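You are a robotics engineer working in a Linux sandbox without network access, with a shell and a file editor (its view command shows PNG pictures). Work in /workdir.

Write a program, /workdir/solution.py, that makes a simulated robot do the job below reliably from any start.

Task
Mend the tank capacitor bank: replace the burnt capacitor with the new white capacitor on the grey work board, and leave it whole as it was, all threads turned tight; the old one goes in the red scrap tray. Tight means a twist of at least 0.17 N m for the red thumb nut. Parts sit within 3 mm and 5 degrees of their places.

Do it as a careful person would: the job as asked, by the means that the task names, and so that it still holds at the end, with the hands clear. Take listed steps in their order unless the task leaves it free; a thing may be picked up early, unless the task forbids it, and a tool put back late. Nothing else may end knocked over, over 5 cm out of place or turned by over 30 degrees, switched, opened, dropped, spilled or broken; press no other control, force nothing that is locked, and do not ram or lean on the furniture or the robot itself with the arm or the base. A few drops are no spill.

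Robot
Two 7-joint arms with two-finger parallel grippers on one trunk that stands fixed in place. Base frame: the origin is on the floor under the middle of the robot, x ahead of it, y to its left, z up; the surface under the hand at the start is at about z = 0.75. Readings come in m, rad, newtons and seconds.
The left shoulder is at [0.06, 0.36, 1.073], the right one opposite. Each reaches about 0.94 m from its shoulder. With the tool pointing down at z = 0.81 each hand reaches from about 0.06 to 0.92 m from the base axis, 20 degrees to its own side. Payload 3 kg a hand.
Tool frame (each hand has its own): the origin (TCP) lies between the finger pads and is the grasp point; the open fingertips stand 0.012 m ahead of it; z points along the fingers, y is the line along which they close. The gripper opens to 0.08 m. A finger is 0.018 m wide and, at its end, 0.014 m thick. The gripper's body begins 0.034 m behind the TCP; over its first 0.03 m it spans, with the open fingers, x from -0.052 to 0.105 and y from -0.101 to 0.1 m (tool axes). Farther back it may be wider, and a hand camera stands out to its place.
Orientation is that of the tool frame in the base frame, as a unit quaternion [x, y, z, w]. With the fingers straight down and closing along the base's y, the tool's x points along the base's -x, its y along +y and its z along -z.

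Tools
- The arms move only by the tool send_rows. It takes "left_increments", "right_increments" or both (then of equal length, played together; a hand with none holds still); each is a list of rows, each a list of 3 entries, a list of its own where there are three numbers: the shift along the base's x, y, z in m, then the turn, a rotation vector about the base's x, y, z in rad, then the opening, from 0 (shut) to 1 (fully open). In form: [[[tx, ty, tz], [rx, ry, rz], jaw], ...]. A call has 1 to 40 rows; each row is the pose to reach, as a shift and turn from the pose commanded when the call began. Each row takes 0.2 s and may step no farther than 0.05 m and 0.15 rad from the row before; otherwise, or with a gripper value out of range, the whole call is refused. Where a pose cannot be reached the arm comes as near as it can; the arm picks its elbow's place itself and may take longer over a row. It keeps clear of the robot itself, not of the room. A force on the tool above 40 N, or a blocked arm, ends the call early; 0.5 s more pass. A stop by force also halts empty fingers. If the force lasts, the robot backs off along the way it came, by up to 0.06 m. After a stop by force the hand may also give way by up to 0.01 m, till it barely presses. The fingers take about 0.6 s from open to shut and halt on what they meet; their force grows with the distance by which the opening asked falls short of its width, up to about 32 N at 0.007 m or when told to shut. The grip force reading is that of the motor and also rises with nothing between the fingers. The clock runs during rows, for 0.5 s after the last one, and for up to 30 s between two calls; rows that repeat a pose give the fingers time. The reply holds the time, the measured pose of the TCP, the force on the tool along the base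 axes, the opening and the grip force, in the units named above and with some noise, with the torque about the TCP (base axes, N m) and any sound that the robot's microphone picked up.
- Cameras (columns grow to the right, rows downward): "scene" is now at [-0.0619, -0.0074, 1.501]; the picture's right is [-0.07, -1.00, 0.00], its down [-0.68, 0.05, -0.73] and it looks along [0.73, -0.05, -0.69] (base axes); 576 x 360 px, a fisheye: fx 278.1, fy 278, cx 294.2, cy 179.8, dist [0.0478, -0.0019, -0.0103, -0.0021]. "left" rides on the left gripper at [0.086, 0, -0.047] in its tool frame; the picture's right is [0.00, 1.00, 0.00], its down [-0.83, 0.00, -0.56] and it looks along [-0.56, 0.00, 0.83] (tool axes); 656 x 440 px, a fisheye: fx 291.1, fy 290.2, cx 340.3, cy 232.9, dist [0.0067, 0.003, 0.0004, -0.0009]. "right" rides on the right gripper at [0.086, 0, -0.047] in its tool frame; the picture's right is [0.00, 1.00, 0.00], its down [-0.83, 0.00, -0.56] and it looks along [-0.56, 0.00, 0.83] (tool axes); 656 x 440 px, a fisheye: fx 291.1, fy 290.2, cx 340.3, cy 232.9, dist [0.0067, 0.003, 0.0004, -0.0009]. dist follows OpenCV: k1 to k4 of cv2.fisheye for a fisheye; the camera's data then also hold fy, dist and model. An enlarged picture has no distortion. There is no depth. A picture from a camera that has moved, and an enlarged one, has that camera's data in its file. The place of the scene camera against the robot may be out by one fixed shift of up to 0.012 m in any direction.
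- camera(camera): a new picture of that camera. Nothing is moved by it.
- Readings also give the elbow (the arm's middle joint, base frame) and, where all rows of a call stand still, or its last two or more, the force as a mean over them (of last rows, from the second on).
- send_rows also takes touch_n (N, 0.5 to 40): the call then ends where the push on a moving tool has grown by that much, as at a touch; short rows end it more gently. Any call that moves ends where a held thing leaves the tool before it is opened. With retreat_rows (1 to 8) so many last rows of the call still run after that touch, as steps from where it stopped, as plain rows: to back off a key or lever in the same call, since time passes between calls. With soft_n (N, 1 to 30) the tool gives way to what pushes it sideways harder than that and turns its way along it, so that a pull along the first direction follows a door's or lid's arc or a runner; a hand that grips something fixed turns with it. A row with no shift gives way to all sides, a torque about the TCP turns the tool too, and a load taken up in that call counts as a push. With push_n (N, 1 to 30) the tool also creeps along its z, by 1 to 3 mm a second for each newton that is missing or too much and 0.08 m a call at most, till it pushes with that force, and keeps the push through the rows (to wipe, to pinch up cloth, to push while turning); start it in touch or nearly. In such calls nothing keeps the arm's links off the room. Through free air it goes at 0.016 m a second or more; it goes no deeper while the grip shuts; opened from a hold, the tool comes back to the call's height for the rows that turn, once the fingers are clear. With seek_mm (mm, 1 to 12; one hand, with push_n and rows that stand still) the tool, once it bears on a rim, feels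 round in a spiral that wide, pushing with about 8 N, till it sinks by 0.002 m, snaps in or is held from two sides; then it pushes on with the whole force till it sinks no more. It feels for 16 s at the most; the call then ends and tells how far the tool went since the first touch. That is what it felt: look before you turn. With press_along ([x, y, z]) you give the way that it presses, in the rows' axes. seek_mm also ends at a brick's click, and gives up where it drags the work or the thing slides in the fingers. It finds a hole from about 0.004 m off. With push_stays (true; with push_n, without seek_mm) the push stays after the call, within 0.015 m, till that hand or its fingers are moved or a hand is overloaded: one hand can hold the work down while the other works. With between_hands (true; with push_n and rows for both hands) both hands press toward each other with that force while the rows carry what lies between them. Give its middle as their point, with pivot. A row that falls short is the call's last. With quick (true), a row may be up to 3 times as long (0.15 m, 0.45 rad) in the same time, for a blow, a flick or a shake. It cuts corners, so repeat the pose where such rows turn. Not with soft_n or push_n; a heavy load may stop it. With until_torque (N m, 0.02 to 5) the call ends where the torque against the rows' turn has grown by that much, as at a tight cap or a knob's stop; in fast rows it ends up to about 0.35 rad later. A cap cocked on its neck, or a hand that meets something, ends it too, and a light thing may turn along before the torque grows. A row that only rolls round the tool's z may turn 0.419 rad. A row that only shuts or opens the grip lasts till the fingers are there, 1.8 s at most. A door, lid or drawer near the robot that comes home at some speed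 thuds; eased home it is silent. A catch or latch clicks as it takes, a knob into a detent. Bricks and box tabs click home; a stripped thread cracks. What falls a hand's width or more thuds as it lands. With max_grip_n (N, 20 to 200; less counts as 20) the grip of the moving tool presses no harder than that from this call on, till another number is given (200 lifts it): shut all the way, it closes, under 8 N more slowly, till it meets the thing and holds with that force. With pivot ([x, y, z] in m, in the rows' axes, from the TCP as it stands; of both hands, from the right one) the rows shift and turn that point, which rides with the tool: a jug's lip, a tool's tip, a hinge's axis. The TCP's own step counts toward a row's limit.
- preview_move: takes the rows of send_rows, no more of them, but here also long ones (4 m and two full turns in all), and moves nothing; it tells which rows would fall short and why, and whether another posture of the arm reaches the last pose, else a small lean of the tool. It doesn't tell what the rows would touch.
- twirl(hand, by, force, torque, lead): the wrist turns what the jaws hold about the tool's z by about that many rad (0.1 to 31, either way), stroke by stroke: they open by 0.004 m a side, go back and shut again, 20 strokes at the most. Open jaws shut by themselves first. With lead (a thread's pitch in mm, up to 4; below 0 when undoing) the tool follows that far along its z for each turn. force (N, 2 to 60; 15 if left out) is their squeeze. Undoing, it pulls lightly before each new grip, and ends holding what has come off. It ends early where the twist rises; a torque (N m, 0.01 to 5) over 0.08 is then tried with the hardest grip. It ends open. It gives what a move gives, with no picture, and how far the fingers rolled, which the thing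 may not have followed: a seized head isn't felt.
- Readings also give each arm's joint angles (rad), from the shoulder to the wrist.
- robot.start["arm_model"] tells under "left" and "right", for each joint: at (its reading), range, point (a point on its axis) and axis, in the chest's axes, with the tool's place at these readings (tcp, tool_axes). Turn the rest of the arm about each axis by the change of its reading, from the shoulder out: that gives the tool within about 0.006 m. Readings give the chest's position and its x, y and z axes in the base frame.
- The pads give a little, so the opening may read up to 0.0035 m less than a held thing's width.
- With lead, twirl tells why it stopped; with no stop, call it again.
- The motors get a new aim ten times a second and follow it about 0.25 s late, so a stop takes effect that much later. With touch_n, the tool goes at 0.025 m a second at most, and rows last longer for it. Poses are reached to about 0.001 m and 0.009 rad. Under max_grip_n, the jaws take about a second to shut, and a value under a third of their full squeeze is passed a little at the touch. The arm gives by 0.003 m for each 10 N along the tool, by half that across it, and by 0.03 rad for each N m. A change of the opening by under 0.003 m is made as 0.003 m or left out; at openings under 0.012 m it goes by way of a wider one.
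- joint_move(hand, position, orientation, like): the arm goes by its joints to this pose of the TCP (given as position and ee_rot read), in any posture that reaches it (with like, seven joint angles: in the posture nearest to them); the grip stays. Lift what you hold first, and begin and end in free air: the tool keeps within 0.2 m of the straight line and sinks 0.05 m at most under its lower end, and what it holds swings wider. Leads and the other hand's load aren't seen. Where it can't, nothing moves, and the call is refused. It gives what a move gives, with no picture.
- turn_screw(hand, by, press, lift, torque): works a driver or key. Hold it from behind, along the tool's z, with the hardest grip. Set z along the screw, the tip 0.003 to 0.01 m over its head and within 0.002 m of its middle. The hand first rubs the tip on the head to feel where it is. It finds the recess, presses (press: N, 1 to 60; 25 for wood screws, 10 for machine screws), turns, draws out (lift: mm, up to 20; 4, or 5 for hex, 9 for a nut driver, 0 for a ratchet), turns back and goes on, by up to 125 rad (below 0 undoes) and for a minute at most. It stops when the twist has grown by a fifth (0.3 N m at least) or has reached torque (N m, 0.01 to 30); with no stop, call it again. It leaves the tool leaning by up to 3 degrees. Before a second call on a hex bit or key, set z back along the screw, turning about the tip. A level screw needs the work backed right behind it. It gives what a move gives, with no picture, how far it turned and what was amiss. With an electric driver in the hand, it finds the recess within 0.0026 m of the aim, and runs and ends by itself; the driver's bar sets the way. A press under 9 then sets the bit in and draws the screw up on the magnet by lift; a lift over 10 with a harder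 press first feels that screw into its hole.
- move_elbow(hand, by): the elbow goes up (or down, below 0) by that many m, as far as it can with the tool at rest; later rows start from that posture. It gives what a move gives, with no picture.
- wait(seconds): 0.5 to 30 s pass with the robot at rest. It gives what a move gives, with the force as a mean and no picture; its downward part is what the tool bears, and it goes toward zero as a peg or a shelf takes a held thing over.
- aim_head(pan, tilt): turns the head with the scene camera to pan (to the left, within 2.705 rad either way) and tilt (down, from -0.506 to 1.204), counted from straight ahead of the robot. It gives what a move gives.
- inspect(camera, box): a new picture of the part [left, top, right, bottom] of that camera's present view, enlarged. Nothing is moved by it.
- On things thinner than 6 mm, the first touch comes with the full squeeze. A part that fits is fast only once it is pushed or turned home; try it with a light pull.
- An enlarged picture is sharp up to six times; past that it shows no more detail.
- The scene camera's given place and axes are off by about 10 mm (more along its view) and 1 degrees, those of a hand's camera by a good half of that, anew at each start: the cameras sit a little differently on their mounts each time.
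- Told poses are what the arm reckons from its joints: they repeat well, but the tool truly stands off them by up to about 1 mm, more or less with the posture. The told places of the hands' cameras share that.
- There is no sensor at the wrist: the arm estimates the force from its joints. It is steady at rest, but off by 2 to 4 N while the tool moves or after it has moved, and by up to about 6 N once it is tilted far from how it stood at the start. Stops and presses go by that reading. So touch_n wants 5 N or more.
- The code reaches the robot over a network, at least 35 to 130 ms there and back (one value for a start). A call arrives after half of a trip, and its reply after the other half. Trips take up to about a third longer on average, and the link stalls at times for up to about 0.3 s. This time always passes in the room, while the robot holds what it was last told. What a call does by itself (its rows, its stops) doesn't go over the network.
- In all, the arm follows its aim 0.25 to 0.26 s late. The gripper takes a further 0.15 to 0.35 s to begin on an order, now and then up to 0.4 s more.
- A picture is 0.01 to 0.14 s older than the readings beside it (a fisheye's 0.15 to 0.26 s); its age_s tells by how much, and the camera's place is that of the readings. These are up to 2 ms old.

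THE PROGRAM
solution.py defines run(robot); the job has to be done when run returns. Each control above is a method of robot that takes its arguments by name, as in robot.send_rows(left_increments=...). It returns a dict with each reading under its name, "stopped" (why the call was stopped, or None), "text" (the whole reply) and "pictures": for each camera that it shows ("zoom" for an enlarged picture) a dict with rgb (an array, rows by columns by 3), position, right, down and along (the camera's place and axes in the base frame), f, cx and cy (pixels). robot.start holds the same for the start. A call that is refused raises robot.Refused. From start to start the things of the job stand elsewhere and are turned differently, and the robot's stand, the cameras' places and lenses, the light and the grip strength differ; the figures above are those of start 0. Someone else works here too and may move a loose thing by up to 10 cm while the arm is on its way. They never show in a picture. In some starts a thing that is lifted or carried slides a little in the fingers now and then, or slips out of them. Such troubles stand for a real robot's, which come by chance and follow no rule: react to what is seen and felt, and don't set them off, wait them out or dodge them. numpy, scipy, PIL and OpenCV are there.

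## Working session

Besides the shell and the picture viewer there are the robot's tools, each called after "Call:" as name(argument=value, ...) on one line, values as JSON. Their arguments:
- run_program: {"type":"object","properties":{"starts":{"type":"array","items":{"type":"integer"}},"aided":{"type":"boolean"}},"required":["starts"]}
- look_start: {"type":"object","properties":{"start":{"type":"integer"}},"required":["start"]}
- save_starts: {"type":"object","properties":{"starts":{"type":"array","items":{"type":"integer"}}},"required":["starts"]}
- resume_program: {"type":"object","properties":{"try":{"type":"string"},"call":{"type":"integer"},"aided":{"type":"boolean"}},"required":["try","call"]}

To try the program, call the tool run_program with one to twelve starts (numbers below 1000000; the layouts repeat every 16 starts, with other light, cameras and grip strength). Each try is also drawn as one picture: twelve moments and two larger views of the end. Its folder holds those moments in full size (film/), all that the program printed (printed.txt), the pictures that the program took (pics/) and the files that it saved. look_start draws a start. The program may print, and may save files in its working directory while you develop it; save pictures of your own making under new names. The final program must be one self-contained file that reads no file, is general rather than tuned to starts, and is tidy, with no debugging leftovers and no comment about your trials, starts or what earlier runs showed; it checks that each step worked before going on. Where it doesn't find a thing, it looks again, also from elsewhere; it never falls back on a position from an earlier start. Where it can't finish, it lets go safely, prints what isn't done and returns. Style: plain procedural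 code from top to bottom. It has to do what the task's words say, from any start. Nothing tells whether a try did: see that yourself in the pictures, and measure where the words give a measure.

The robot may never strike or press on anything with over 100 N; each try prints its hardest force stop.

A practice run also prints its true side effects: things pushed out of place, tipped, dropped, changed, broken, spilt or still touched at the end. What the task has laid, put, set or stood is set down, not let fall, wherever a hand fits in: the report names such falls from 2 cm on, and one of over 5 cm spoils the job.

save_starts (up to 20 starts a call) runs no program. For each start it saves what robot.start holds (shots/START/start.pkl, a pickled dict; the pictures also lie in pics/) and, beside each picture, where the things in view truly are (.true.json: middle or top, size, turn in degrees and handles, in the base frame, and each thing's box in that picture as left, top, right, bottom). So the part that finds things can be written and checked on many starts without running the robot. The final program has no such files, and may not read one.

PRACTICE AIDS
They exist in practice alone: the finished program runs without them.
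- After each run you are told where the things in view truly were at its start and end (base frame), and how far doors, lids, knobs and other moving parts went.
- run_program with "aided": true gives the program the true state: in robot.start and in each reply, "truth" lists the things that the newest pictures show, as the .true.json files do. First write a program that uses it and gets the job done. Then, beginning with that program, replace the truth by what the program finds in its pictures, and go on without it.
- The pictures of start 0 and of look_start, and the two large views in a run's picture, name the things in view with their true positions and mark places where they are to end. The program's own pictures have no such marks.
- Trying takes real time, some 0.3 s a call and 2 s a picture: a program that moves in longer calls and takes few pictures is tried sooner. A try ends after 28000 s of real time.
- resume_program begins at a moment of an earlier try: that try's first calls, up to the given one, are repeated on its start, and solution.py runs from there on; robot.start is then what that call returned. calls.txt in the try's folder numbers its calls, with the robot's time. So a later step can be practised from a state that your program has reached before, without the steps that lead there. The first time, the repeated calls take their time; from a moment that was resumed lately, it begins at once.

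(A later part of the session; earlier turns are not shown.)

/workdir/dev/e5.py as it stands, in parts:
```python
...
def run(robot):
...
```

```bash
cd /workdir; grep -E 'STROKES|MOVED|FIT' runs/007*/log.txt | cut -d/ -f2- | sed 's/log.txt:/ /' | awk '{a[$1]=a[$1]" "$2" "$3" "substr($4,1,7)} END{for(k in a) print k,a[k]}' | sort
```

```text
007_start13/  STROKES 7  STROKES 7  FIT new -0.0002 FIT bar 9.99999 FIT sleeve -0.0003 FIT sleeve -0.0003 FIT guard 9.99999
007_start2/  STROKES 17  STROKES 17  FIT new 0.00560 FIT bar -0.0030 FIT sleeve -0.0037 FIT sleeve -0.0032 MOVED yellow guard FIT guard -0.0033
007_start3/  STROKES 7  STROKES 7  FIT new -0.0001 FIT bar 9.99999 MOVED blue spacer FIT sleeve -0.0001 FIT sleeve -0.0001 FIT guard 0.00029
007_start5/  STROKES 7  STROKES 7  FIT new 0.00530 FIT bar 0.01549 MOVED blue spacer FIT sleeve -0.0007 FIT sleeve -0.0003 MOVED yellow guard FIT guard 0.0
007_start6/  STROKES 17  STROKES 17  FIT new 0.0 FIT bar 0.0 MOVED blue spacer FIT sleeve -0.0005 FIT sleeve -0.0009 FIT guard 9.99999
007_start7/  STROKES 7  STROKES 7  FIT new 0.00060 FIT bar -0.0006 FIT sleeve 0.03410 FIT sleeve 0.03390 FIT guard 0.00070
007_start8/  STROKES 7  STROKES 7  FIT new -0.0031 FIT bar -0.0002 FIT sleeve -9.9999 FIT sleeve -0.0003 FIT guard 0.00070
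007_start9/  STROKES 7  STROKES 7  FIT new 0.0 FIT bar -0.0002 FIT sleeve -0.0004 FIT sleeve -0.0009 FIT guard 0.00719
```

```bash
cd /workdir; cat > dev/lg.py <<'E'
import sys,re
# compact view: SEE lines with only things that changed by >0.9mm or 2 deg
d=sys.argv[1]; a=int(sys.argv[2]); b=int(sys.argv[3]); full=len(sys.argv)>4
seen=[]; n=0; last=''
for l in open(d+'/log.txt'):
    if l.startswith('SEE'):
        name=l.split()[1]; n=int(name[1:4]); out=[]
        for m in re.finditer(r'(\w{6}) \[([^\]]*)\] y(\S+) t([^;\s]+)',l):
            p=[float(x) for x in m[2].split(',')]; yaw=float(m[3]) if m[3]!='None' else 0; t=float(m[4])
            old=[s for s in seen if s[0]==m[1] and max(abs(x-y) for x,y in zip(s[1],p))<1.5 and abs(s[3]-t)<2 and (abs(s[2]-yaw)<2 or m[1] not in ('yelgua','copbar','capbas'))]
            if not old:
                seen[:]=[s for s in seen if not(s[0]==m[1] and (max(abs(x-y) for x,y in zip(s[1],p))<8 or m[1] in('yelgua','copbar','capbas','burcap','redtra')))]
                seen.append((m[1],p,yaw,t)); out.append('%s %.0f,%.0f,%.0f y%.0f t%.0f'%(m[1],*p,yaw,t))
        if a<=n<=b and (out or full): print(name,last,'|','; '.join(out))
    elif ' t ' in l and ' F ' in l:
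        m=re.search(r'^(.*?) t (\S+) (\[.*?\]) F (\[.*?\]) T (\[.*?\]) o (\S+) (\S+) j \[.*?\] (.*)',l)
        if m:
            last='t%s z%s o%s'%(m[2],m[3].split(',')[2][:-1].strip(),m[6])
            msg=m[8].strip()
            if a<=n<=b and (full and sys.argv[4]=='2' or (msg!='None []' and 'changed by as much' not in msg)): print('      ',m[1].strip(),m[2],m[3],m[4],m[5],m[6],m[7],'' if msg=='None []' else msg[:150])
E
for s in 3 7; do echo == $s; python3 dev/lg.py runs/007_start$s 2 400 | cut -c1-200; done
```

```text
== 3
p002_nut_above t5.1 z0.8898 o0.0399 | blusle 84,0,828 y-135 t0
p004_pull t57.9 z0.8618 o0.024 | rednut -84,-1,853 y-79 t0
p005_pull t67.5 z0.8656 o0.024 | rednut -84,0,857 y-129 t0
p006_nut_held t71.0 z0.8906 o0.024 | rednut -84,0,882 y110 t0
p007_nut_prelay t74.3 z0.783 o0.024 | rednut 124,-78,774 y109 t0
p008_nut_laid t77.6 z0.7706 o0.0399 | rednut 125,-78,762 y109 t0
p012_pull t134.2 z0.8611 o0.0234 | rednut 84,0,853 y-78 t0
p013_pull t143.8 z0.8649 o0.0237 | blusle -83,0,828 y-135 t0; rednut 84,0,857 y-129 t0
p014_nut_held t147.1 z0.8898 o0.0237 | rednut 84,0,882 y99 t0
p015_nut_prelay t150.1 z0.7816 o0.0237 | rednut 174,-79,774 y98 t0
p016_nut_laid t153.4 z0.7699 o0.0399 | rednut 174,-78,762 y98 t0
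p021_guard_shut t163.0 z0.8551 o0.0492 | blusle -84,0,828 y-136 t0
p022_guard_held t166.5 z0.89 o0.0492 | yelgua -0,-1,882 y-135 t0
p023_guard_prelay t170.6 z0.7802 o0.0492 | yelgua -1,-165,772 y-135 t0
p024_guard_laid t173.9 z0.768 o0.0723 | yelgua -1,-165,759 y-135 t0
p030_sleeve_held t185.3 z0.8901 o0.0171 | blusle -85,1,883 y-134 t0
p031_sleeve_prelay t188.8 z0.7783 o0.0171 | blusle 128,-124,771 y-134 t0
p032_sleeve_laid t192.1 z0.7661 o0.033 | blusle 128,-124,759 y-134 t0
p038_sleeve_held t203.3 z0.89 o0.0171 | blusle 84,0,883 y-128 t0
p039_sleeve_prelay t206.5 z0.7775 o0.0171 | blusle 179,-125,770 y-128 t0
p040_sleeve_laid t209.9 z0.7662 o0.0339 | blusle 179,-125,759 y-128 t0
p046_bar_held t223.0 z0.8898 o0.0195 | copbar -1,-1,877 y-135 t0
p047_bar_prelay t226.8 z0.7827 o0.0195 | copbar -1,-126,770 y-135 t0
p048_bar_laid t230.7 z0.7706 o0.0333 | copbar -0,-125,758 y-135 t0
p055_burnt_held t245.4 z0.9199 o0.0246 | burcap -19,-1,900 y-135 t0
p056_tray t249.2 z0.9207 o0.0246 | burcap -256,-35,901 y-45 t0
p057_burnt_prelay t251.2 z0.8186 o0.0246 | burcap -256,-35,799 y-45 t0
p058_burnt_laid t254.5 z0.8059 o0.0396 | burcap -256,-35,786 y-45 t0
p065_new_held t267.2 z0.9198 o0.0246 | whicap -212,44,900 y136 t0
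p066_new_aim t274.0 z0.8306 o0.0246 | whicap -19,0,811 y46 t0
p067_new_in t275.8 z0.8158 o0.0249 | whicap -19,1,796 y46 t0
p073_bar2_held t295.4 z0.89 o0.0195 | copbar -0,-125,878 y-135 t0
p074_bar_aim t299.0 z0.881 o0.0195 | copbar -0,-1,869 y-135 t0
p075_bar_in t302.8 z0.8366 o0.0195 | copbar -0,-1,824 y-135 t0
p081_sleeve2_held t317.6 z0.8893 o0.0171 | blusle 128,-124,882 y-134 t0
p082_sleeve_aim t321.0 z0.8763 o0.0171 | blusle -84,-1,869 y-134 t0
p084_sleeve_done t326.4 z0.8901 o0.033 | blusle -83,0,828 y-134 t0
p089_sleeve2_held t337.4 z0.8897 o0.0171 | blusle 179,-125,882 y-128 t0
p090_sleeve_aim t340.2 z0.8759 o0.0171 | blusle 84,0,868 y-128 t0
p091_sleeve_in t343.0 z0.8348 o0.0171 | blusle -83,0,831 y-134 t1
p092_sleeve_done t346.0 z0.8904 o0.0339 | blusle -84,0,828 y-133 t0
p097_guard2_held t360.0 z0.8894 o0.0492 | yelgua -0,-166,881 y-135 t0
p098_guard_aim t363.7 z0.8783 o0.0492 | yelgua -0,-1,870 y-135 t0
p099_guard_in t366.8 z0.8553 o0.0492 | yelgua -0,1,846 y-135 t0
p105_nut2_held t380.8 z0.8904 o0.024 | rednut 125,-78,883 y109 t0
p106_nut_aim t385.8 z0.8747 o0.024 | rednut -84,-1,867 y-129 t0
p107_nut_on t388.2 z0.861 o0.024 | rednut -84,0,853 y-129 t0
       roll -5.40 392.9 [0.7045, -0.0022, 0.8604] [-0.9, -1.0, -0.9] [-0.12, 0.05, 0.09] 0.024 44.3 stopped in row 11 (left hand): the torque grew by the amount asked; the commanded pose is now the me
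p120_nut2_held t415.7 z0.8898 o0.0237 | rednut 174,-78,882 y98 t0
p121_nut_aim t420.6 z0.8751 o0.0237 | rednut 83,1,868 y-129 t0
p122_nut_on t422.7 z0.8677 o0.0237 | rednut 84,0,860 y-129 t0
       roll -5.40 436.0 [0.8224, 0.117, 0.865] [-0.4, -0.4, -1.0] [-0.27, -0.06, -0.23] 0.0234 43.9 stopped in row 8 (left hand): the torque grew by the amount asked; the commanded pose is now the mea
p124_nut_stop t436.0 z0.865 o0.0234 | rednut 84,0,853 y159 t0
== 7
p002_nut_above t5.0 z0.89 o0.04 | blusle 84,0,828 y-135 t0
p004_pull t57.8 z0.8611 o0.024 | rednut -84,-1,853 y-78 t0
p005_pull t67.4 z0.8652 o0.024 | rednut -84,0,857 y-129 t0
p006_nut_held t70.7 z0.8905 o0.024 | rednut -84,0,883 y110 t0
p007_nut_prelay t74.0 z0.783 o0.024 | rednut 124,-77,775 y110 t0
p008_nut_laid t77.2 z0.7707 o0.04 | rednut 124,-78,762 y110 t0
p012_pull t132.1 z0.8613 o0.0237 | rednut 83,-1,853 y-78 t0
p013_pull t141.6 z0.8648 o0.0238 | rednut 84,0,857 y-129 t0
p014_nut_held t145.1 z0.89 o0.0238 | rednut 83,-1,883 y98 t0
p015_nut_prelay t147.9 z0.7819 o0.0238 | rednut 175,-78,774 y97 t0
p016_nut_laid t151.0 z0.7702 o0.0398 | rednut 175,-78,762 y97 t0
p022_guard_held t162.8 z0.8896 o0.0493 | yelgua -0,-1,881 y-135 t0
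p023_guard_prelay t166.6 z0.7795 o0.0493 | yelgua -1,-165,771 y-135 t0
p024_guard_laid t169.8 z0.7681 o0.0723 | yelgua -1,-165,759 y-135 t0
p030_sleeve_held t180.6 z0.89 o0.0173 | blusle -84,-1,883 y-135 t0
p031_sleeve_prelay t184.3 z0.7773 o0.0173 | blusle 129,-126,770 y-135 t0
p032_sleeve_laid t187.5 z0.766 o0.0333 | blusle 130,-125,759 y-135 t0
p038_sleeve_held t198.5 z0.8897 o0.0173 | blusle 84,0,882 y-135 t0
p039_sleeve_prelay t201.5 z0.7782 o0.0173 | blusle 179,-125,770 y-135 t0
p040_sleeve_laid t204.9 z0.7666 o0.0333 | blusle 180,-124,759 y-135 t0
p046_bar_held t217.2 z0.89 o0.0195 | copbar -1,0,878 y-135 t0
p047_bar_prelay t220.8 z0.7829 o0.0195 | copbar -0,-125,771 y-135 t0
p048_bar_laid t223.9 z0.7702 o0.0334 | copbar -0,-125,758 y-135 t0
p055_burnt_held t237.9 z0.9189 o0.0248 | burcap -18,0,899 y-135 t0
p056_tray t241.4 z0.9203 o0.0248 | burcap -255,-36,901 y-45 t0
p057_burnt_prelay t243.4 z0.818 o0.0248 | burcap -256,-35,798 y-45 t0
p058_burnt_laid t246.7 z0.8057 o0.0398 | burcap -256,-35,786 y-45 t0
p065_new_held t258.9 z0.9196 o0.0248 | whicap -147,-28,900 y0 t1
p066_new_aim t265.3 z0.83 o0.0248 | whicap -18,0,810 y-91 t1
p067_new_in t267.4 z0.8166 o0.0248 | whicap -17,1,797 y-91 t1
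p073_bar2_held t284.0 z0.8889 o0.0195 | copbar -1,-124,877 y-135 t0
p074_bar_aim t287.3 z0.881 o0.0195 | copbar -1,0,869 y-135 t0
p075_bar_in t290.9 z0.8359 o0.0195 | copbar -1,0,824 y-135 t0
p081_sleeve2_held t304.3 z0.8895 o0.0173 | blusle 128,-125,882 y-135 t0
p082_sleeve_aim t307.6 z0.8759 o0.0173 | blusle -85,1,869 y-135 t0
p083_sleeve_in t309.2 z0.8691 o0.0173 | blusle -84,0,862 y-135 t0
p089_sleeve2_held t323.4 z0.8905 o0.0173 | blusle 179,-124,883 y-135 t0
p090_sleeve_aim t326.1 z0.8767 o0.0173 | blusle 83,1,869 y-135 t0
p091_sleeve_in t327.8 z0.8689 o0.0173 | blusle 83,1,862 y-135 t0
p097_guard2_held t343.8 z0.8908 o0.0493 | yelgua -0,-166,882 y-135 t0
p098_guard_aim t347.3 z0.879 o0.0493 | yelgua -1,0,870 y-135 t0
p099_guard_in t350.1 z0.8557 o0.0493 | yelgua -1,0,846 y-135 t0
p105_nut2_held t362.9 z0.89 o0.024 | rednut 125,-78,881 y110 t0
p106_nut_aim t367.7 z0.8754 o0.024 | rednut -84,0,867 y-128 t0
p107_nut_on t370.0 z0.8616 o0.024 | rednut -84,0,853 y-128 t0
p109_nut_run t384.5 z0.858 o0.024 | rednut -84,0,851 y-28 t0
       roll -5.40 391.3 [0.7032, -0.0026, 0.8579] [-3.5, 0.9, 1.2] [-0.02, -0.52, 0.1] 0.0237 34.2 stopped in row 5 (left hand): the torque grew by the amount asked; the commanded pose is now the meas
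p122_nut2_held t412.9 z0.8897 o0.0238 | rednut 174,-79,882 y97 t0
p123_nut_aim t417.4 z0.8748 o0.0238 | rednut 83,1,868 y-129 t0
p124_nut_on t419.4 z0.8675 o0.0238 | rednut 83,1,860 y-130 t0
p125_nut_run t424.0 z0.8655 o0.0238 | rednut 83,1,858 y-78 t0
       roll -5.40 430.9 [0.8227, 0.1157, 0.865] [-1.2, -1.5, 0.4] [-0.06, 0.08, 0.12] 0.0237 33.7 stopped in row 5 (left hand): the torque grew by the amount asked; the commanded pose is now the measu
p126_nut_stop t430.9 z0.865 o0.0237 | rednut 84,0,853 y-125 t0
```

```bash
cd /workdir; cat > dev/lg2.py <<'E'
import subprocess,sys,re
# only the unexpected
for s in sys.argv[2:]:
    print('==',s)
    o=subprocess.run(['python3','dev/lg.py',sys.argv[1]+s,'2','400'],capture_output=True,text=True).stdout
    for l in o.split('\n'):
        if not l: continue
        tag=l.split()[0]
        k=l.count(';')
        tilt=[int(x) for x in re.findall(r' t(\d+)(?:;|$)',l)]
        if not tag.startswith('p') or k>0 or (tilt and max(tilt)>2) or not re.search('held|prelay|laid|aim|_in|pull|nut_on|above|_tray|stroke',tag): print(l[:260])
E
python3 dev/lg2.py runs/007_start 2 5 6 | head -100
```

```text
== 2
p004_stroke t58.9 z0.8608 o0.024 | rednut 83,2,847 y-135 t0; rednut -85,1,852 y-77 t0
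p016_nut_held t157.5 z0.8908 o0.0232 | blusle 83,2,828 y-136 t0; rednut -84,2,875 y-32 t0
p088_new_done t456.9 z0.8895 o0.0397 | whicap -19,1,796 y32 t0
        472.8 [0.6758, 0.1454, 0.8898] [-1.8, -0.4, 0.1] [0.08, -0.06, -0.13] 0.0 31.8 stopped in row 2 (left hand): the held thing left the tool; the commanded pose is now the measured one []
p096_bar_done t483.6 z0.8892 o0.034 | whicap -55,2,796 y-135 t0
p104_sleeve_done t505.8 z0.8893 o0.0332 | blusle -84,2,779 y-130 t0
p112_sleeve_done t526.3 z0.8894 o0.0332 | blusle 83,1,779 y-135 t0
p120_guard_done t550.5 z0.8899 o0.0721 | yelgua -0,1,832 y-135 t0
       roll -5.40 573.3 [0.7045, -0.0025, 0.8606] [-0.3, 2.9, 2.1] [-0.17, 0.02, 0.04] 0.0235 41.0 stopped in row 8 (left hand): the torque grew by the amount asked; the commanded pose is now the measured one []
p139_nut2_shut t593.1 z0.7701 o0.024 | rednut 174,-76,762 y-46 t0
p144_nut_run t619.1 z0.8571 o0.0235 | whicap 19,2,796 y-135 t0; whicap -53,2,796 y-135 t0; rednut -83,2,853 y-40 t0
p145_nut_run t629.5 z0.8569 o0.0238 | whicap 56,0,796 y-136 t0; rednut 85,0,851 y-123 t0
       roll -5.40 668.1 [0.8247, 0.1183, 0.853] [0.7, 3.0, 0.0] [-0.17, 0.09, -0.02] 0.024 41.0 stopped in row 15 (left hand): the torque grew by the amount asked; the commanded pose is now the measured one []
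p146_nut_stop t668.1 z0.853 o0.024 | whicap 57,0,796 y-136 t0; whicap -16,0,796 y31 t0; blusle 85,0,779 y-135 t0; blusle -82,1,779 y-130 t0; yelgua 2,0,832 y-135 t0; rednut 85,0,847 y96 t0
== 5
p013_pull t150.4 z0.8653 o0.024 | blusle -83,0,828 y-135 t0; rednut 85,-1,857 y-129 t0
p021_guard_shut t171.4 z0.855 o0.0492 | blusle -84,0,828 y-135 t0
p054_burnt_shut t265.2 z0.816 o0.0248 | burcap -18,-1,797 y-133 t3
p055_burnt_held t268.9 z0.9202 o0.0248 | burcap -18,-1,901 y-133 t3
p056_tray t272.8 z0.9194 o0.0248 | burcap -192,-49,900 y-43 t3
p057_burnt_prelay t275.1 z0.8186 o0.0248 | burcap -193,-48,799 y-43 t3
p066_new_aim t302.9 z0.8223 o0.0248 | whicap -20,-1,804 y126 t4
p067_new_in t304.8 z0.8213 o0.0248 | whicap -20,-1,804 y125 t8
p068_new_done t307.6 z0.8897 o0.04 | whicap -12,3,799 y121 t20
p075_bar_in t332.5 z0.852 o0.0196 | copbar -0,1,841 y-135 t3
p076_bar_done t335.8 z0.8895 o0.0336 | whicap -12,5,799 y120 t23; copbar 1,-2,829 y-134 t14
p083_sleeve_in t356.5 z0.8342 o0.0168 | copbar -0,-1,832 y-134 t7
p084_sleeve_done t360.1 z0.8904 o0.034 | whicap 3,23,787 y71 t105; copbar 1,1,824 y-135 t0
p107_nut_on t430.4 z0.8604 o0.024 | copbar -1,0,824 y-135 t0; rednut -84,0,853 y-127 t0
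p109_nut_run t445.5 z0.857 o0.024 | rednut -84,-1,851 y-27 t0
p110_nut_run t455.8 z0.8559 o0.0236 | yelgua -0,-2,846 y-135 t0
       roll -5.40 512.6 [0.7052, -0.0005, 0.8545] [-3.2, 3.7, 0.8] [0.03, 0.18, 0.07] 0.0236 41.9 stopped in row 4 (left hand): the torque grew by the amount asked; the commanded pose is now the measured one []
p111_nut_stop t512.6 z0.8545 o0.0236 | whicap 50,0,796 y-135 t0; whicap 15,-1,796 y-135 t0; whicap -1,24,787 y72 t104; whicap -57,-1,796 y-135 t1; copbar -4,1,826 y-135 t2; blusle -88,-1,826 y-125 t2; yelgua -4,1,848 y-135 t2; rednut -88,-1,846 y-88 t0; capbas
p118_nut_done t526.6 z0.8901 o0.0404 | blusle 80,1,834 y-137 t3
p126_nut_run t551.0 z0.8698 o0.024 | rednut 85,1,862 y-78 t0
p127_nut_run t560.5 z0.8679 o0.0 | rednut 189,2,762 y-67 t180; rednut -88,-2,846 y-91 t0
p128_nut_run t570.6 z0.8659 o0.0052 | whicap 53,0,796 y-137 t0; whicap 17,-1,796 y-136 t0; whicap -55,-2,796 y-134 t1; copbar -2,-1,827 y-136 t3; blusle 82,0,834 y-137 t3; blusle -86,-3,827 y-126 t3; yelgua -3,-1,849 y-136 t3; rednut -86,-3,846 y-88 t0; capbas
p129_nut_done t722.0 z0.8892 o0.04 | whicap 90,-12,796 y-127 t0; whicap 54,-7,796 y-127 t0; whicap -71,107,768 y94 t93; whicap -16,3,796 y-126 t1; copbar 36,-4,829 y-128 t4; blusle 120,-16,839 y72 t4; blusle -47,6,826 y-122 t2; yelgua 33,28,845 y-150 t0; rednu
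== 6
p022_stroke t222.1 z0.8608 o0.0235 | whicap -53,0,796 y-135 t0; rednut 84,0,852 y-78 t0
p112_sleeve_done t542.0 z0.8893 o0.0332 | whicap 63,75,769 y-16 t90; copbar -2,-1,834 y-135 t8; blusle 83,-1,849 y-134 t8; blusle -84,0,826 y-124 t6
p113_guard2_over t544.4 z0.8894 o0.0721 | whicap 63,77,769 y-16 t90
p119_guard_in t563.5 z0.8551 o0.0494 | copbar -0,-1,824 y-135 t0; blusle -83,0,828 y-123 t0; yelgua -0,1,846 y-135 t0
p129_nut_run t601.7 z0.8566 o0.0243 | rednut -84,-1,851 y-170 t0
       roll -5.40 662.9 [0.704, -0.0027, 0.8536] [0.6, 1.6, 0.6] [-0.09, 0.05, 0.01] 0.0235 35.5 stopped in row 15 (left hand): the torque grew by the amount asked; the commanded pose is now the measured one []
p131_nut_stop t662.9 z0.8536 o0.0235 | copbar -1,-1,827 y-135 t3; blusle 83,-1,835 y-135 t3; blusle -84,-1,827 y-123 t3; yelgua -2,0,849 y-135 t3; rednut -85,-1,846 y172 t0
        689.5 [0.8322, 0.2358, 0.8908] [1.4, -1.8, 0.2] [0.04, 0.01, -0.09] 0.0 27.2 stopped in row 2 (left hand): the held thing left the tool; the commanded pose is now the measured one ['heard: thud']
p149_nut_done t880.0 z0.889 o0.04 | whicap 67,108,767 y-81 t90; whicap 16,24,796 y-152 t0; whicap -19,14,796 y-112 t0; whicap -52,4,796 y-150 t1; copbar -2,19,830 y-152 t5; blusle 80,42,841 y-151 t5; blusle -82,-6,826 y-138 t5; yelgua -2,19,852 y-151 t5; rednu
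```

```bash
cd /workdir; python3 dev/lg.py runs/007_start6 109 112 2 | cut -c1-190; echo; python3 dev/lg.py runs/007_start2 92 94 2 | cut -c1-190; echo;  python3 dev/lg.py runs/007_start5 63 66 2 | cut -c1-190;  python3 dev/lg2.py runs/007_start 8 9 13 | cut -c1-230| head -60; grep -h -o 'heard: [^]]*' runs/007*/log.txt | sort | uniq -c
```

```text
p109_sleeve2_held t532.5 z0.8895 o0.0173 | blusle 180,-126,883 y-133 t0
        535.0 [0.8225, 0.1166, 0.8891] [0.9, -1.4, 0.3] [0.06, 0.04, -0.03] 0.0173 35.0 
        536.0 [0.8229, 0.1165, 0.8759] [2.0, -0.8, 1.3] [0.1, 0.19, -0.03] 0.0173 35.2 
p110_sleeve_aim t536.0 z0.8759 o0.0173 | blusle 84,-1,870 y-133 t0
        539.0 [0.8233, 0.1168, 0.8341] [2.5, 1.3, 4.0] [-0.06, 0.13, 0.09] 0.0173 35.0 
p111_sleeve_in t539.0 z0.8341 o0.0173 | 
       grip 540.9 [0.8237, 0.1175, 0.8324] [2.41, 1.54, 3.21] [-0.01, 0.02, 0.05] 0.0329 0.0 
        542.0 [0.8227, 0.1164, 0.8893] [0.9, 1.0, 0.6] [-0.16, -0.05, 0.0] 0.0332 0.0 
p112_sleeve_done t542.0 z0.8893 o0.0332 | whicap 63,75,769 y-16 t90; copbar -2,-1,834 y-135 t8; blusle 83,-1,849 y-134 t8; blusle -84,0,826 y-124 t6
        544.4 [0.6464, 0.1743, 0.8894] [0.7, -1.0, -0.9] [0.08, 0.02, -0.05] 0.0721 0.0 

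p092_bar2_shut t468.5 z0.7704 o0.0194 | 
        471.8 [0.6755, 0.1454, 0.8206] [-2.9, 0.9, -0.3] [0.02, -0.15, -0.05] 0.0194 40.9 
        472.8 [0.6758, 0.1454, 0.8898] [-1.8, -0.4, 0.1] [0.08, -0.06, -0.13] 0.0 31.8 stopped in row 2 (left hand): the held thing left the tool; the commanded pose is now the measured one 
p093_bar2_held t472.8 z0.8898 o0.0 | 
        475.4 [0.7633, 0.0568, 0.8904] [-1.6, 1.0, 2.4] [0.01, -0.14, -0.05] 0.0 31.3 
        476.4 [0.7638, 0.0564, 0.8812] [-1.2, -0.6, 1.4] [0.13, -0.15, -0.09] 0.0 31.8 
p094_bar_aim t476.4 z0.8812 o0.0 | 
        480.2 [0.7637, 0.0569, 0.8335] [-1.2, 1.2, 0.0] [-0.09, -0.11, -0.1] 0.0 31.9 

p063_new_around t289.4 z0.8017 o0.044 | 
       grip 292.0 [0.6397, -0.1557, 0.8019] [-0.43, 0.49, -0.34] [0.04, -0.02, 0.08] 0.0248 42.1 
p064_new_shut t292.0 z0.8019 o0.0248 | 
        294.8 [0.641, -0.1566, 0.8522] [0.2, 1.6, -0.7] [-0.05, 0.05, -0.04] 0.0248 42.1 
        295.9 [0.6399, -0.1559, 0.8972] [0.3, -0.5, -0.9] [0.17, 0.06, -0.05] 0.0248 41.3 
p065_new_held t295.9 z0.8972 o0.0248 | whicap -238,67,878 y-144 t0
        299.8 [0.7481, 0.0458, 0.8967] [0.7, 1.1, -1.4] [0.07, 0.02, 0.01] 0.0248 41.9 
        300.6 [0.7484, 0.0456, 0.897] [1.03, 0.28, -0.7] [0.13, 0.11, 0.03] 0.0248 42.4 
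        302.9 [0.7524, 0.0463, 0.8223] [0.8, 4.2, 22.1] [0.12, 0.23, -0.05] 0.0248 42.1 
p066_new_aim t302.9 z0.8223 o0.0248 | whicap -20,-1,804 y126 t4
        304.8 [0.7536, 0.0468, 0.8213] [-0.1, 1.2, 0.6] [0.06, -0.01, 0.03] 0.0248 41.8 stopped in row 3 (left hand): the force on the tool changed by as much as was asked; the commanded pos
== 8
p008_nut_laid t81.0 z0.7707 o0.04 | whicap -53,0,796 y-135 t0; rednut 125,-79,762 y111 t0
        268.8 [0.6535, -0.0256, 0.8233] [0.1, -0.6, 1.2] [-0.04, 0.03, 0.11] 0.0437 0.1 stopped in row 3 (left hand): the force on the tool passed its limit at 40 N (the readings are from after the stop); the commanded pose is now
p109_nut_run t411.4 z0.8578 o0.0241 | rednut -84,0,851 y-27 t0
       roll -5.40 469.1 [0.7039, -0.0031, 0.8536] [2.2, 1.0, 0.7] [-0.19, 0.08, 0.02] 0.0241 42.1 stopped in row 15 (left hand): the torque grew by the amount asked; the commanded pose is now the measured one []
p111_nut_stop t469.1 z0.8536 o0.0241 | copbar -1,0,827 y-135 t3; blusle 83,1,834 y-135 t3; blusle -85,1,826 y-131 t3; yelgua -2,1,849 y-135 t3; rednut -84,0,846 y-57 t0
p113_nut_more t472.1 z0.8536 o0.0241 | whicap -55,0,796 y-135 t1
p122_nut2_shut t490.1 z0.7704 o0.0237 | rednut 174,-78,763 y98 t0
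p126_nut_run t505.2 z0.8669 o0.0237 | rednut 84,0,859 y-79 t0
p127_nut_run t516.3 z0.8644 o0.0237 | whicap -53,0,796 y-135 t1; rednut 84,0,853 y-28 t0
p128_nut_run t527.9 z0.8642 o0.0237 | blusle 84,0,832 y-135 t2
       roll -5.40 577.7 [0.8222, 0.1168, 0.8596] [1.2, 0.1, -0.6] [-0.13, 0.06, 0.26] 0.0241 41.7 stopped in row 7 (left hand): the torque grew by the amount asked; the commanded pose is now the measured one []
p129_nut_stop t577.7 z0.8596 o0.0241 | whicap 20,-1,796 y-135 t0; copbar 0,-1,825 y-135 t1; blusle 85,-1,829 y-136 t1; blusle -83,-1,827 y-132 t1; yelgua -0,-1,846 y-136 t1; rednut 85,0,848 y152 t0
== 9
p012_pull t133.0 z0.8605 o0.0235 | whicap -53,0,797 y-135 t0; rednut 84,0,853 y-78 t0
p083_sleeve_in t318.4 z0.8345 o0.0171 | whicap -55,2,796 y-134 t1; copbar -1,0,826 y-134 t1
p084_sleeve_done t321.4 z0.8894 o0.033 | copbar -0,-1,824 y-135 t0
p092_sleeve_done t340.0 z0.8891 o0.033 | whicap 54,0,803 y-127 t7; copbar -1,0,828 y-135 t3; blusle 83,1,837 y-133 t3; blusle -84,0,827 y-135 t3
p099_guard_in t358.5 z0.8622 o0.0491 | copbar -1,0,830 y-135 t2; blusle 85,1,836 y-133 t1; blusle -84,0,831 y-135 t2; yelgua 1,1,854 y-135 t1
p100_guard_done t361.7 z0.8889 o0.0722 | copbar -2,1,828 y-135 t3; blusle 84,0,837 y-133 t3; blusle -84,1,827 y-135 t3; yelgua -1,0,850 y-135 t3
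p109_nut_run t395.1 z0.862 o0.0239 | rednut -84,0,852 y-27 t0
p110_nut_run t405.3 z0.8613 o0.0235 | whicap -54,-1,796 y-135 t0; blusle -84,-1,827 y-136 t3
       roll -5.40 414.0 [0.7021, -0.0026, 0.8596] [-0.7, 2.1, 0.0] [-0.14, 0.15, 0.13] 0.0238 43.7 stopped in row 11 (left hand): the torque grew by the amount asked; the commanded pose is now the measured one []
p111_nut_stop t414.0 z0.8596 o0.0238 | whicap -19,-2,796 y42 t0; rednut -85,-2,851 y-154 t0
p127_nut_run t458.0 z0.8652 o0.0239 | rednut 84,0,857 y-35 t3
       roll -5.40 613.1 [0.8237, 0.1167, 0.8535] [0.3, 0.4, -1.3] [0.03, -0.08, 0.18] 0.0 34.2 stopped in row 9 (left hand): the torque grew by the amount asked; the commanded pose is now the measured one []
p129_nut_stop t613.1 z0.8535 o0.0 | whicap 80,42,796 y-115 t0; whicap 45,49,796 y-125 t0; whicap 9,55,796 y53 t0; whicap -26,62,796 y-123 t0; copbar 27,52,824 y-125 t0; blusle 110,36,828 y-122 t0; blusle -55,67,828 y-124 t0; yelgu
== 13
p012_pull t134.4 z0.8606 o0.0236 | whicap -53,0,796 y-135 t0; rednut 84,0,852 y-78 t0
p109_nut_run t397.1 z0.8567 o0.024 | rednut -84,0,851 y-28 t0
       roll -5.40 453.3 [0.7016, -0.0046, 0.8534] [-2.0, -1.4, 0.2] [-0.01, -0.21, -0.13] 0.024 35.7 stopped in row 15 (left hand): the torque grew by the amount asked; the commanded pose is now the measured one []
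p111_nut_stop t453.3 z0.8534 o0.024 | whicap 51,1,796 y-135 t0; whicap 15,1,796 y-135 t0; whicap -20,1,796 y-125 t0; whicap -56,2,796 y-134 t1; copbar -3,1,827 y-135 t3; blusle 81,2,834 y-135 t3; blusle -86,2,827 y-136 t3; yelgua 
p118_nut_done t466.9 z0.8904 o0.04 | blusle 81,2,837 y-135 t4
p125_nut_on t484.4 z0.8712 o0.0236 | copbar -3,1,829 y-135 t4; yelgua -4,2,851 y-135 t4; rednut 85,0,862 y-138 t0
p126_nut_run t489.9 z0.8709 o0.0236 | blusle 82,1,841 y-135 t5; blusle -86,1,826 y-136 t5; rednut 83,1,861 y-87 t0
p127_nut_run t500.4 z0.871 o0.024 | rednut 85,3,862 y-38 t4
p128_nut_run t509.4 z0.8684 o0.0238 | rednut 85,1,862 y11 t2
p129_nut_done t657.6 z0.8891 o0.04 | whicap 51,34,796 y-151 t0; whicap 17,25,796 y-151 t0; whicap -18,16,796 y-135 t0; whicap -51,5,796 y-149 t1; copbar -1,20,830 y-151 t6; blusle 81,41,842 y-147 t6; blusle -81,-4,826 y-152 t6; ye
      1 heard: thud'
```

```bash
cd /workdir; f(){ grep -E "$2" runs/007_start$1/log.txt | sed -E 's/ j \[.*, ([-0-9.]+)\] / j7 \1 /; s/stopped in (row [0-9]+).*/\1/; s/None \[\]//' | awk '{$1=$1};1'; }; for s in 3 8; do echo breakaway $s; f $s '^roll 0.05' | cut -d' ' -f8-21 | head -8; done; echo tighten 8;  f 8 '^roll -0.04|^roll -5.40.*stopped' | cut -d' ' -f2,8-23; grep 'nut_more\|nut_stop' runs/007_start8/log.txt | grep -o 'rednut \[8[^;]*\|rednut \[-8[^;]*' | tr '\n' ' '; grep -B1 -A14 'torque grew' runs/007_start8/log.txt | grep -v '^right\|^chest\|^head' | tail -14 | cut -c1-200; python3 dev/lg.py runs/007_start8 128 128 2 | cut -c1-120;
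```

```text
breakaway 3
F [0.5, 0.4, -0.8] T [-0.12, 0.17, 0.05] o 0.0237 43.7 j7 -3.203
F [-0.7, 2.4, -0.8] T [-0.22, 0.14, 0.12] o 0.0237 44.0 j7 -3.161
F [-0.5, -0.4, -0.2] T [0.03, 0.07, -0.03] o 0.0237 44.1 j7 -3.112
F [0.2, -0.4, -0.2] T [-0.29, 0.22, -0.04] o 0.0237 44.3 j7 -3.065
F [-0.1, -0.8, -0.9] T [-0.01, 0.13, 0.09] o 0.024 44.2 j7 -3.377
F [0.5, -0.1, -0.7] T [0.02, 0.26, 0.19] o 0.024 43.7 j7 -3.328
F [0.8, 0.1, -0.4] T [-0.08, 0.34, 0.2] o 0.024 44.6 j7 -3.278
F [0.1, 0.1, -1.1] T [-0.23, 0.11, 0.29] o 0.024 44.4 j7 -3.229
breakaway 8
F [1.1, -0.2, 0.1] T [0.08, 0.18, 0.01] o 0.0237 41.7 j7 -3.187
F [1.8, 1.7, -1.3] T [0.0, 0.3, 0.04] o 0.0237 42.0 j7 -3.143
F [2.5, -1.5, 1.0] T [0.25, 0.25, -0.03] o 0.0237 41.6 j7 -3.096
F [1.3, 1.1, 0.5] T [-0.12, 0.15, 0.01] o 0.0237 42.0 j7 -3.049
F [2.8, 1.6, -0.2] T [-0.19, 0.21, -0.03] o 0.0241 41.9 j7 -3.375
F [2.2, 0.0, 0.2] T [-0.04, 0.09, 0.11] o 0.0241 42.3 j7 -3.325
F [1.3, 0.7, -1.3] T [-0.07, 0.05, 0.11] o 0.0241 42.3 j7 -3.276
F [2.6, 0.0, 0.0] T [0.05, 0.11, 0.14] o 0.0241 41.6 j7 -3.227
tighten 8
-5.40 F [2.2, 1.0, 0.7] T [-0.19, 0.08, 0.02] o 0.0241 42.1 j7 -2.8 row 15
-0.04 F [1.1, -1.0, 0.6] T [0.11, 0.02, 0.2] o 0.0241 42.5 j7 -2.84
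-0.04 F [2.1, 1.7, 0.3] T [-0.11, -0.02, 0.28] o 0.0241 41.3 j7 -2.873
-0.04 F [0.2, 0.5, 1.8] T [0.01, 0.03, 0.46] o 0.0241 42.1 j7 -2.915
-0.04 F [1.3, 0.1, -0.4] T [-0.07, 0.05, 0.26] o 0.0241 42.3 j7 -2.95
-0.04 F [2.8, -0.3, 0.3] T [-0.03, 0.17, 0.3] o 0.0241 42.1 j7 -2.988
-0.04 F [0.8, 0.0, 0.8] T [-0.12, -0.14, 0.27] o 0.0241 42.2 j7 -3.026
-5.40 F [1.2, 0.1, -0.6] T [-0.13, 0.06, 0.26] o 0.0241 41.7 j7 0.398 row 7
-0.04 F [1.5, 0.2, 0.1] T [0.03, 0.13, 0.27] o 0.0241 42.0 j7 0.365
-0.04 F [2.5, -0.7, -0.7] T [0.11, 0.23, 0.23] o 0.0241 41.9 j7 0.326
-0.04 F [2.6, -1.7, -0.1] T [0.16, 0.22, 0.26] o 0.0241 42.2 j7 0.284
-0.04 F [0.1, -0.6, -0.1] T [0.06, -0.06, 0.31] o 0.0241 42.5 j7 0.248
-0.04 F [1.7, -1.7, -2.2] T [0.08, 0.11, 0.17] o 0.0241 42.1 j7 0.209
-0.04 F [2.4, -0.4, 0.8] T [-0.09, 0.03, 0.33] o 0.0241 41.5 j7 0.175
rednut [-84.4, 0.1, 846.0] y-57.0 t0 rednut [-84.4, 0.1, 846.0] y-59.0 t0 rednut [-84.4, 0.1, 846.0] y-61.0 t0 rednut [-84.4, 0.1, 846.0] y-63.0 t0 rednut [-84.4, 0.1, 846.0] y-65.0 t0 rednut [-84.4, 0.1, 846.0] y-67.0 t0 rednut [-84.4, 0.1, 846.0] y-69.0 t0 rednut [85.3, 0.1, 848.0] y152.0 t0 rednut [-83.7, -0.6, 846.0] y-40.0 t0 rednut [85.3, 0.1, 848.0] y150.0 t0 rednut [-83.7, -0.6, 846.0] y-40.0 t0 rednut [85.3, 0.1, 848.0] y147.0 t0 rednut [-83.7, -0.6, 846.0] y-40.0 t0 rednut [85.3, 0.1, 848.0] y145.0 t0 rednut [-83.7, -0.6, 846.0] y-40.0 t0 rednut [85.3, 0.1, 848.0] y143.0 t0 rednut [-83.7, -0.6, 846.0] y-40.0 t0 rednut [85.3, 0.1, 848.0] y140.0 t0 rednut [-83.7, -0.6, 846.0] y-40.0 t0 rednut [85.3, 0.1, 848.0] y138.0 t0 rednut [-83.7, -0.6, 846.0] y-40.0 t0 SEE p129_nut_stop whicap [54.9, -0.6, 796.0] y-135.0 t0; whicap [19.6, -0.6, 796.0] y-135.0 t0; whicap [-136.0, -19.0, 782.0] y120.0 t0; whicap [-52.5, -0.6, 796.0] y-136.0 t0; copbar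 [0.5, -1.3, 825.
roll -0.04 t 579.4 [0.8222, 0.1168, 0.8596] F [1.5, 0.2, 0.1] T [0.03, 0.13, 0.27] o 0.0241 42.0 j [0.312, 1.187, -0.012, 0.717, 0.017, 1.244, 0.365] None []
SEE p130_nut_more whicap [54.9, -0.6, 796.0] y-135.0 t0; whicap [19.6, -0.6, 796.0] y-135.0 t0; whicap [-136.0, -19.0, 782.0] y120.0 t0; whicap [-52.5, -0.6, 796.0] y-136.0 t0; copbar [1.2, -0.6, 825.
roll -0.04 t 580.8 [0.8222, 0.1168, 0.8596] F [2.5, -0.7, -0.7] T [0.11, 0.23, 0.23] o 0.0241 41.9 j [0.311, 1.187, -0.007, 0.716, 0.01, 1.246, 0.326] None []
SEE p131_nut_more whicap [54.9, -0.6, 796.0] y-135.0 t0; whicap [19.6, -0.6, 796.0] y-135.0 t0; whicap [-136.0, -19.0, 782.0] y120.0 t0; whicap [-52.5, -0.6, 796.0] y-136.0 t0; copbar [0.5, 0.1, 825.0
roll -0.04 t 582.1 [0.8222, 0.1169, 0.8596] F [2.6, -1.7, -0.1] T [0.16, 0.22, 0.26] o 0.0241 42.2 j [0.309, 1.187, -0.002, 0.716, 0.005, 1.246, 0.284] None []
SEE p132_nut_more whicap [54.9, -0.6, 796.0] y-135.0 t0; whicap [19.6, -0.6, 796.0] y-135.0 t0; whicap [-136.0, -19.0, 782.0] y120.0 t0; whicap [-52.5, -0.6, 796.0] y-136.0 t0; copbar [0.5, 0.1, 825.0
roll -0.04 t 583.4 [0.8222, 0.1169, 0.8596] F [0.1, -0.6, -0.1] T [0.06, -0.06, 0.31] o 0.0241 42.5 j [0.307, 1.189, 0.003, 0.716, 0.002, 1.246, 0.248] None []
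SEE p133_nut_more whicap [54.9, -0.6, 796.0] y-135.0 t0; whicap [19.6, -0.6, 796.0] y-135.0 t0; whicap [-136.0, -19.0, 782.0] y120.0 t0; whicap [-52.5, -0.6, 796.0] y-136.0 t0; copbar [0.5, 0.1, 825.0
roll -0.04 t 584.6 [0.8222, 0.117, 0.8596] F [1.7, -1.7, -2.2] T [0.08, 0.11, 0.17] o 0.0241 42.1 j [0.305, 1.189, 0.007, 0.714, -0.003, 1.248, 0.209] None []
SEE p134_nut_more whicap [54.9, -0.6, 796.0] y-135.0 t0; whicap [19.6, -0.6, 796.0] y-135.0 t0; whicap [-136.0, -19.0, 782.0] y120.0 t0; whicap [-52.5, -0.6, 796.0] y-136.0 t0; copbar [0.5, 0.1, 825.0
roll -0.04 t 586.0 [0.8222, 0.117, 0.8596] F [2.4, -0.4, 0.8] T [-0.09, 0.03, 0.33] o 0.0241 41.5 j [0.304, 1.189, 0.012, 0.714, -0.009, 1.248, 0.175] None []
SEE p135_nut_more whicap [54.9, -0.6, 796.0] y-135.0 t0; whicap [19.6, -0.6, 796.0] y-135.0 t0; whicap [-136.0, -19.0, 782.0] y120.0 t0; whicap [-52.5, -0.6, 796.0] y-136.0 t0; copbar [0.5, 0.1, 825.0
grip t 587.3 [0.8222, 0.117, 0.8596] F [1.57, -0.01, 0.35] T [-0.14, -0.04, 0.25] o 0.04 0.1 j [0.302, 1.189, 0.014, 0.714, -0.01, 1.248, 0.166] None []
p128_nut_run t527.9 z0.8642 o0.0237 | blusle 84,0,832 y-135 t2
       roll 5.40 532.4 [0.8225, 0.1167, 0.8648] [2.4, 0.8, 1.1] [-0.17, 0.09, 0.13] 0.0355 0.1 
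        533.2 [0.8226, 0.1163, 0.8638] [1.4, 0.0, 0.3] [-0.13, 0.07, 0.1] 0.0355 0.1 
       roll -5.40 539.0 [0.8229, 0.1163, 0.8634] [2.1, 1.2, 0.1] [-0.17, 0.05, 0.11] 0.0237 41.9 
       roll 5.40 542.8 [0.8228, 0.1158, 0.8642] [1.9, -0.4, 1.5] [0.12, 0.2, 0.13] 0.0355 0.1 
        543.6 [0.8229, 0.1163, 0.8629] [2.3, 0.2, -0.2] [-0.07, 0.19, 0.16] 0.0355 0.1 
       roll -5.40 548.8 [0.823, 0.1167, 0.8622] [2.1, 2.6, 1.2] [-0.19, 0.07, 0.12] 0.0237 41.6 
       roll 5.40 552.7 [0.8225, 0.1166, 0.8627] [1.4, 1.5, 0.4] [-0.13, 0.04, 0.09] 0.0366 0.0 
        553.5 [0.8225, 0.1169, 0.8617] [3.2, 1.8, -0.5] [-0.14, 0.26, 0.05] 0.0366 0.0 
       roll -5.40 559.5 [0.8229, 0.1169, 0.8611] [2.5, 0.0, 0.5] [0.29, 0.08, 0.16] 0.0237 42.0 
       roll 5.40 563.3 [0.823, 0.1166, 0.8616] [2.2, 1.2, -0.2] [-0.24, 0.04, 0.05] 0.0366 0.1 
        564.1 [0.8228, 0.1164, 0.8606] [2.6, 0.3, 0.5] [-0.21, 0.15, 0.09] 0.0366 0.1 
       roll -5.40 570.5 [0.823, 0.1171, 0.8601] [4.9, 0.2, -0.6] [-0.01, 0.04, 0.2] 0.0241 42.0 
       roll 5.40 574.5 [0.8228, 0.1166, 0.8609] [1.7, -0.2, 2.2] [0.02, 0.02, 0.05] 0.0359 0.0 
        575.3 [0.8232, 0.1161, 0.86] [2.9, -0.6, 0.5] [0.01, 0.15, 0.04] 0.0359 0.0 
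       roll -5.40 577.7 [0.8222, 0.1168, 0.8596] [1.2, 0.1, -0.6] [-0.13, 0.06, 0.26] 0.0241 41.7 stopped in row 7 (left
```

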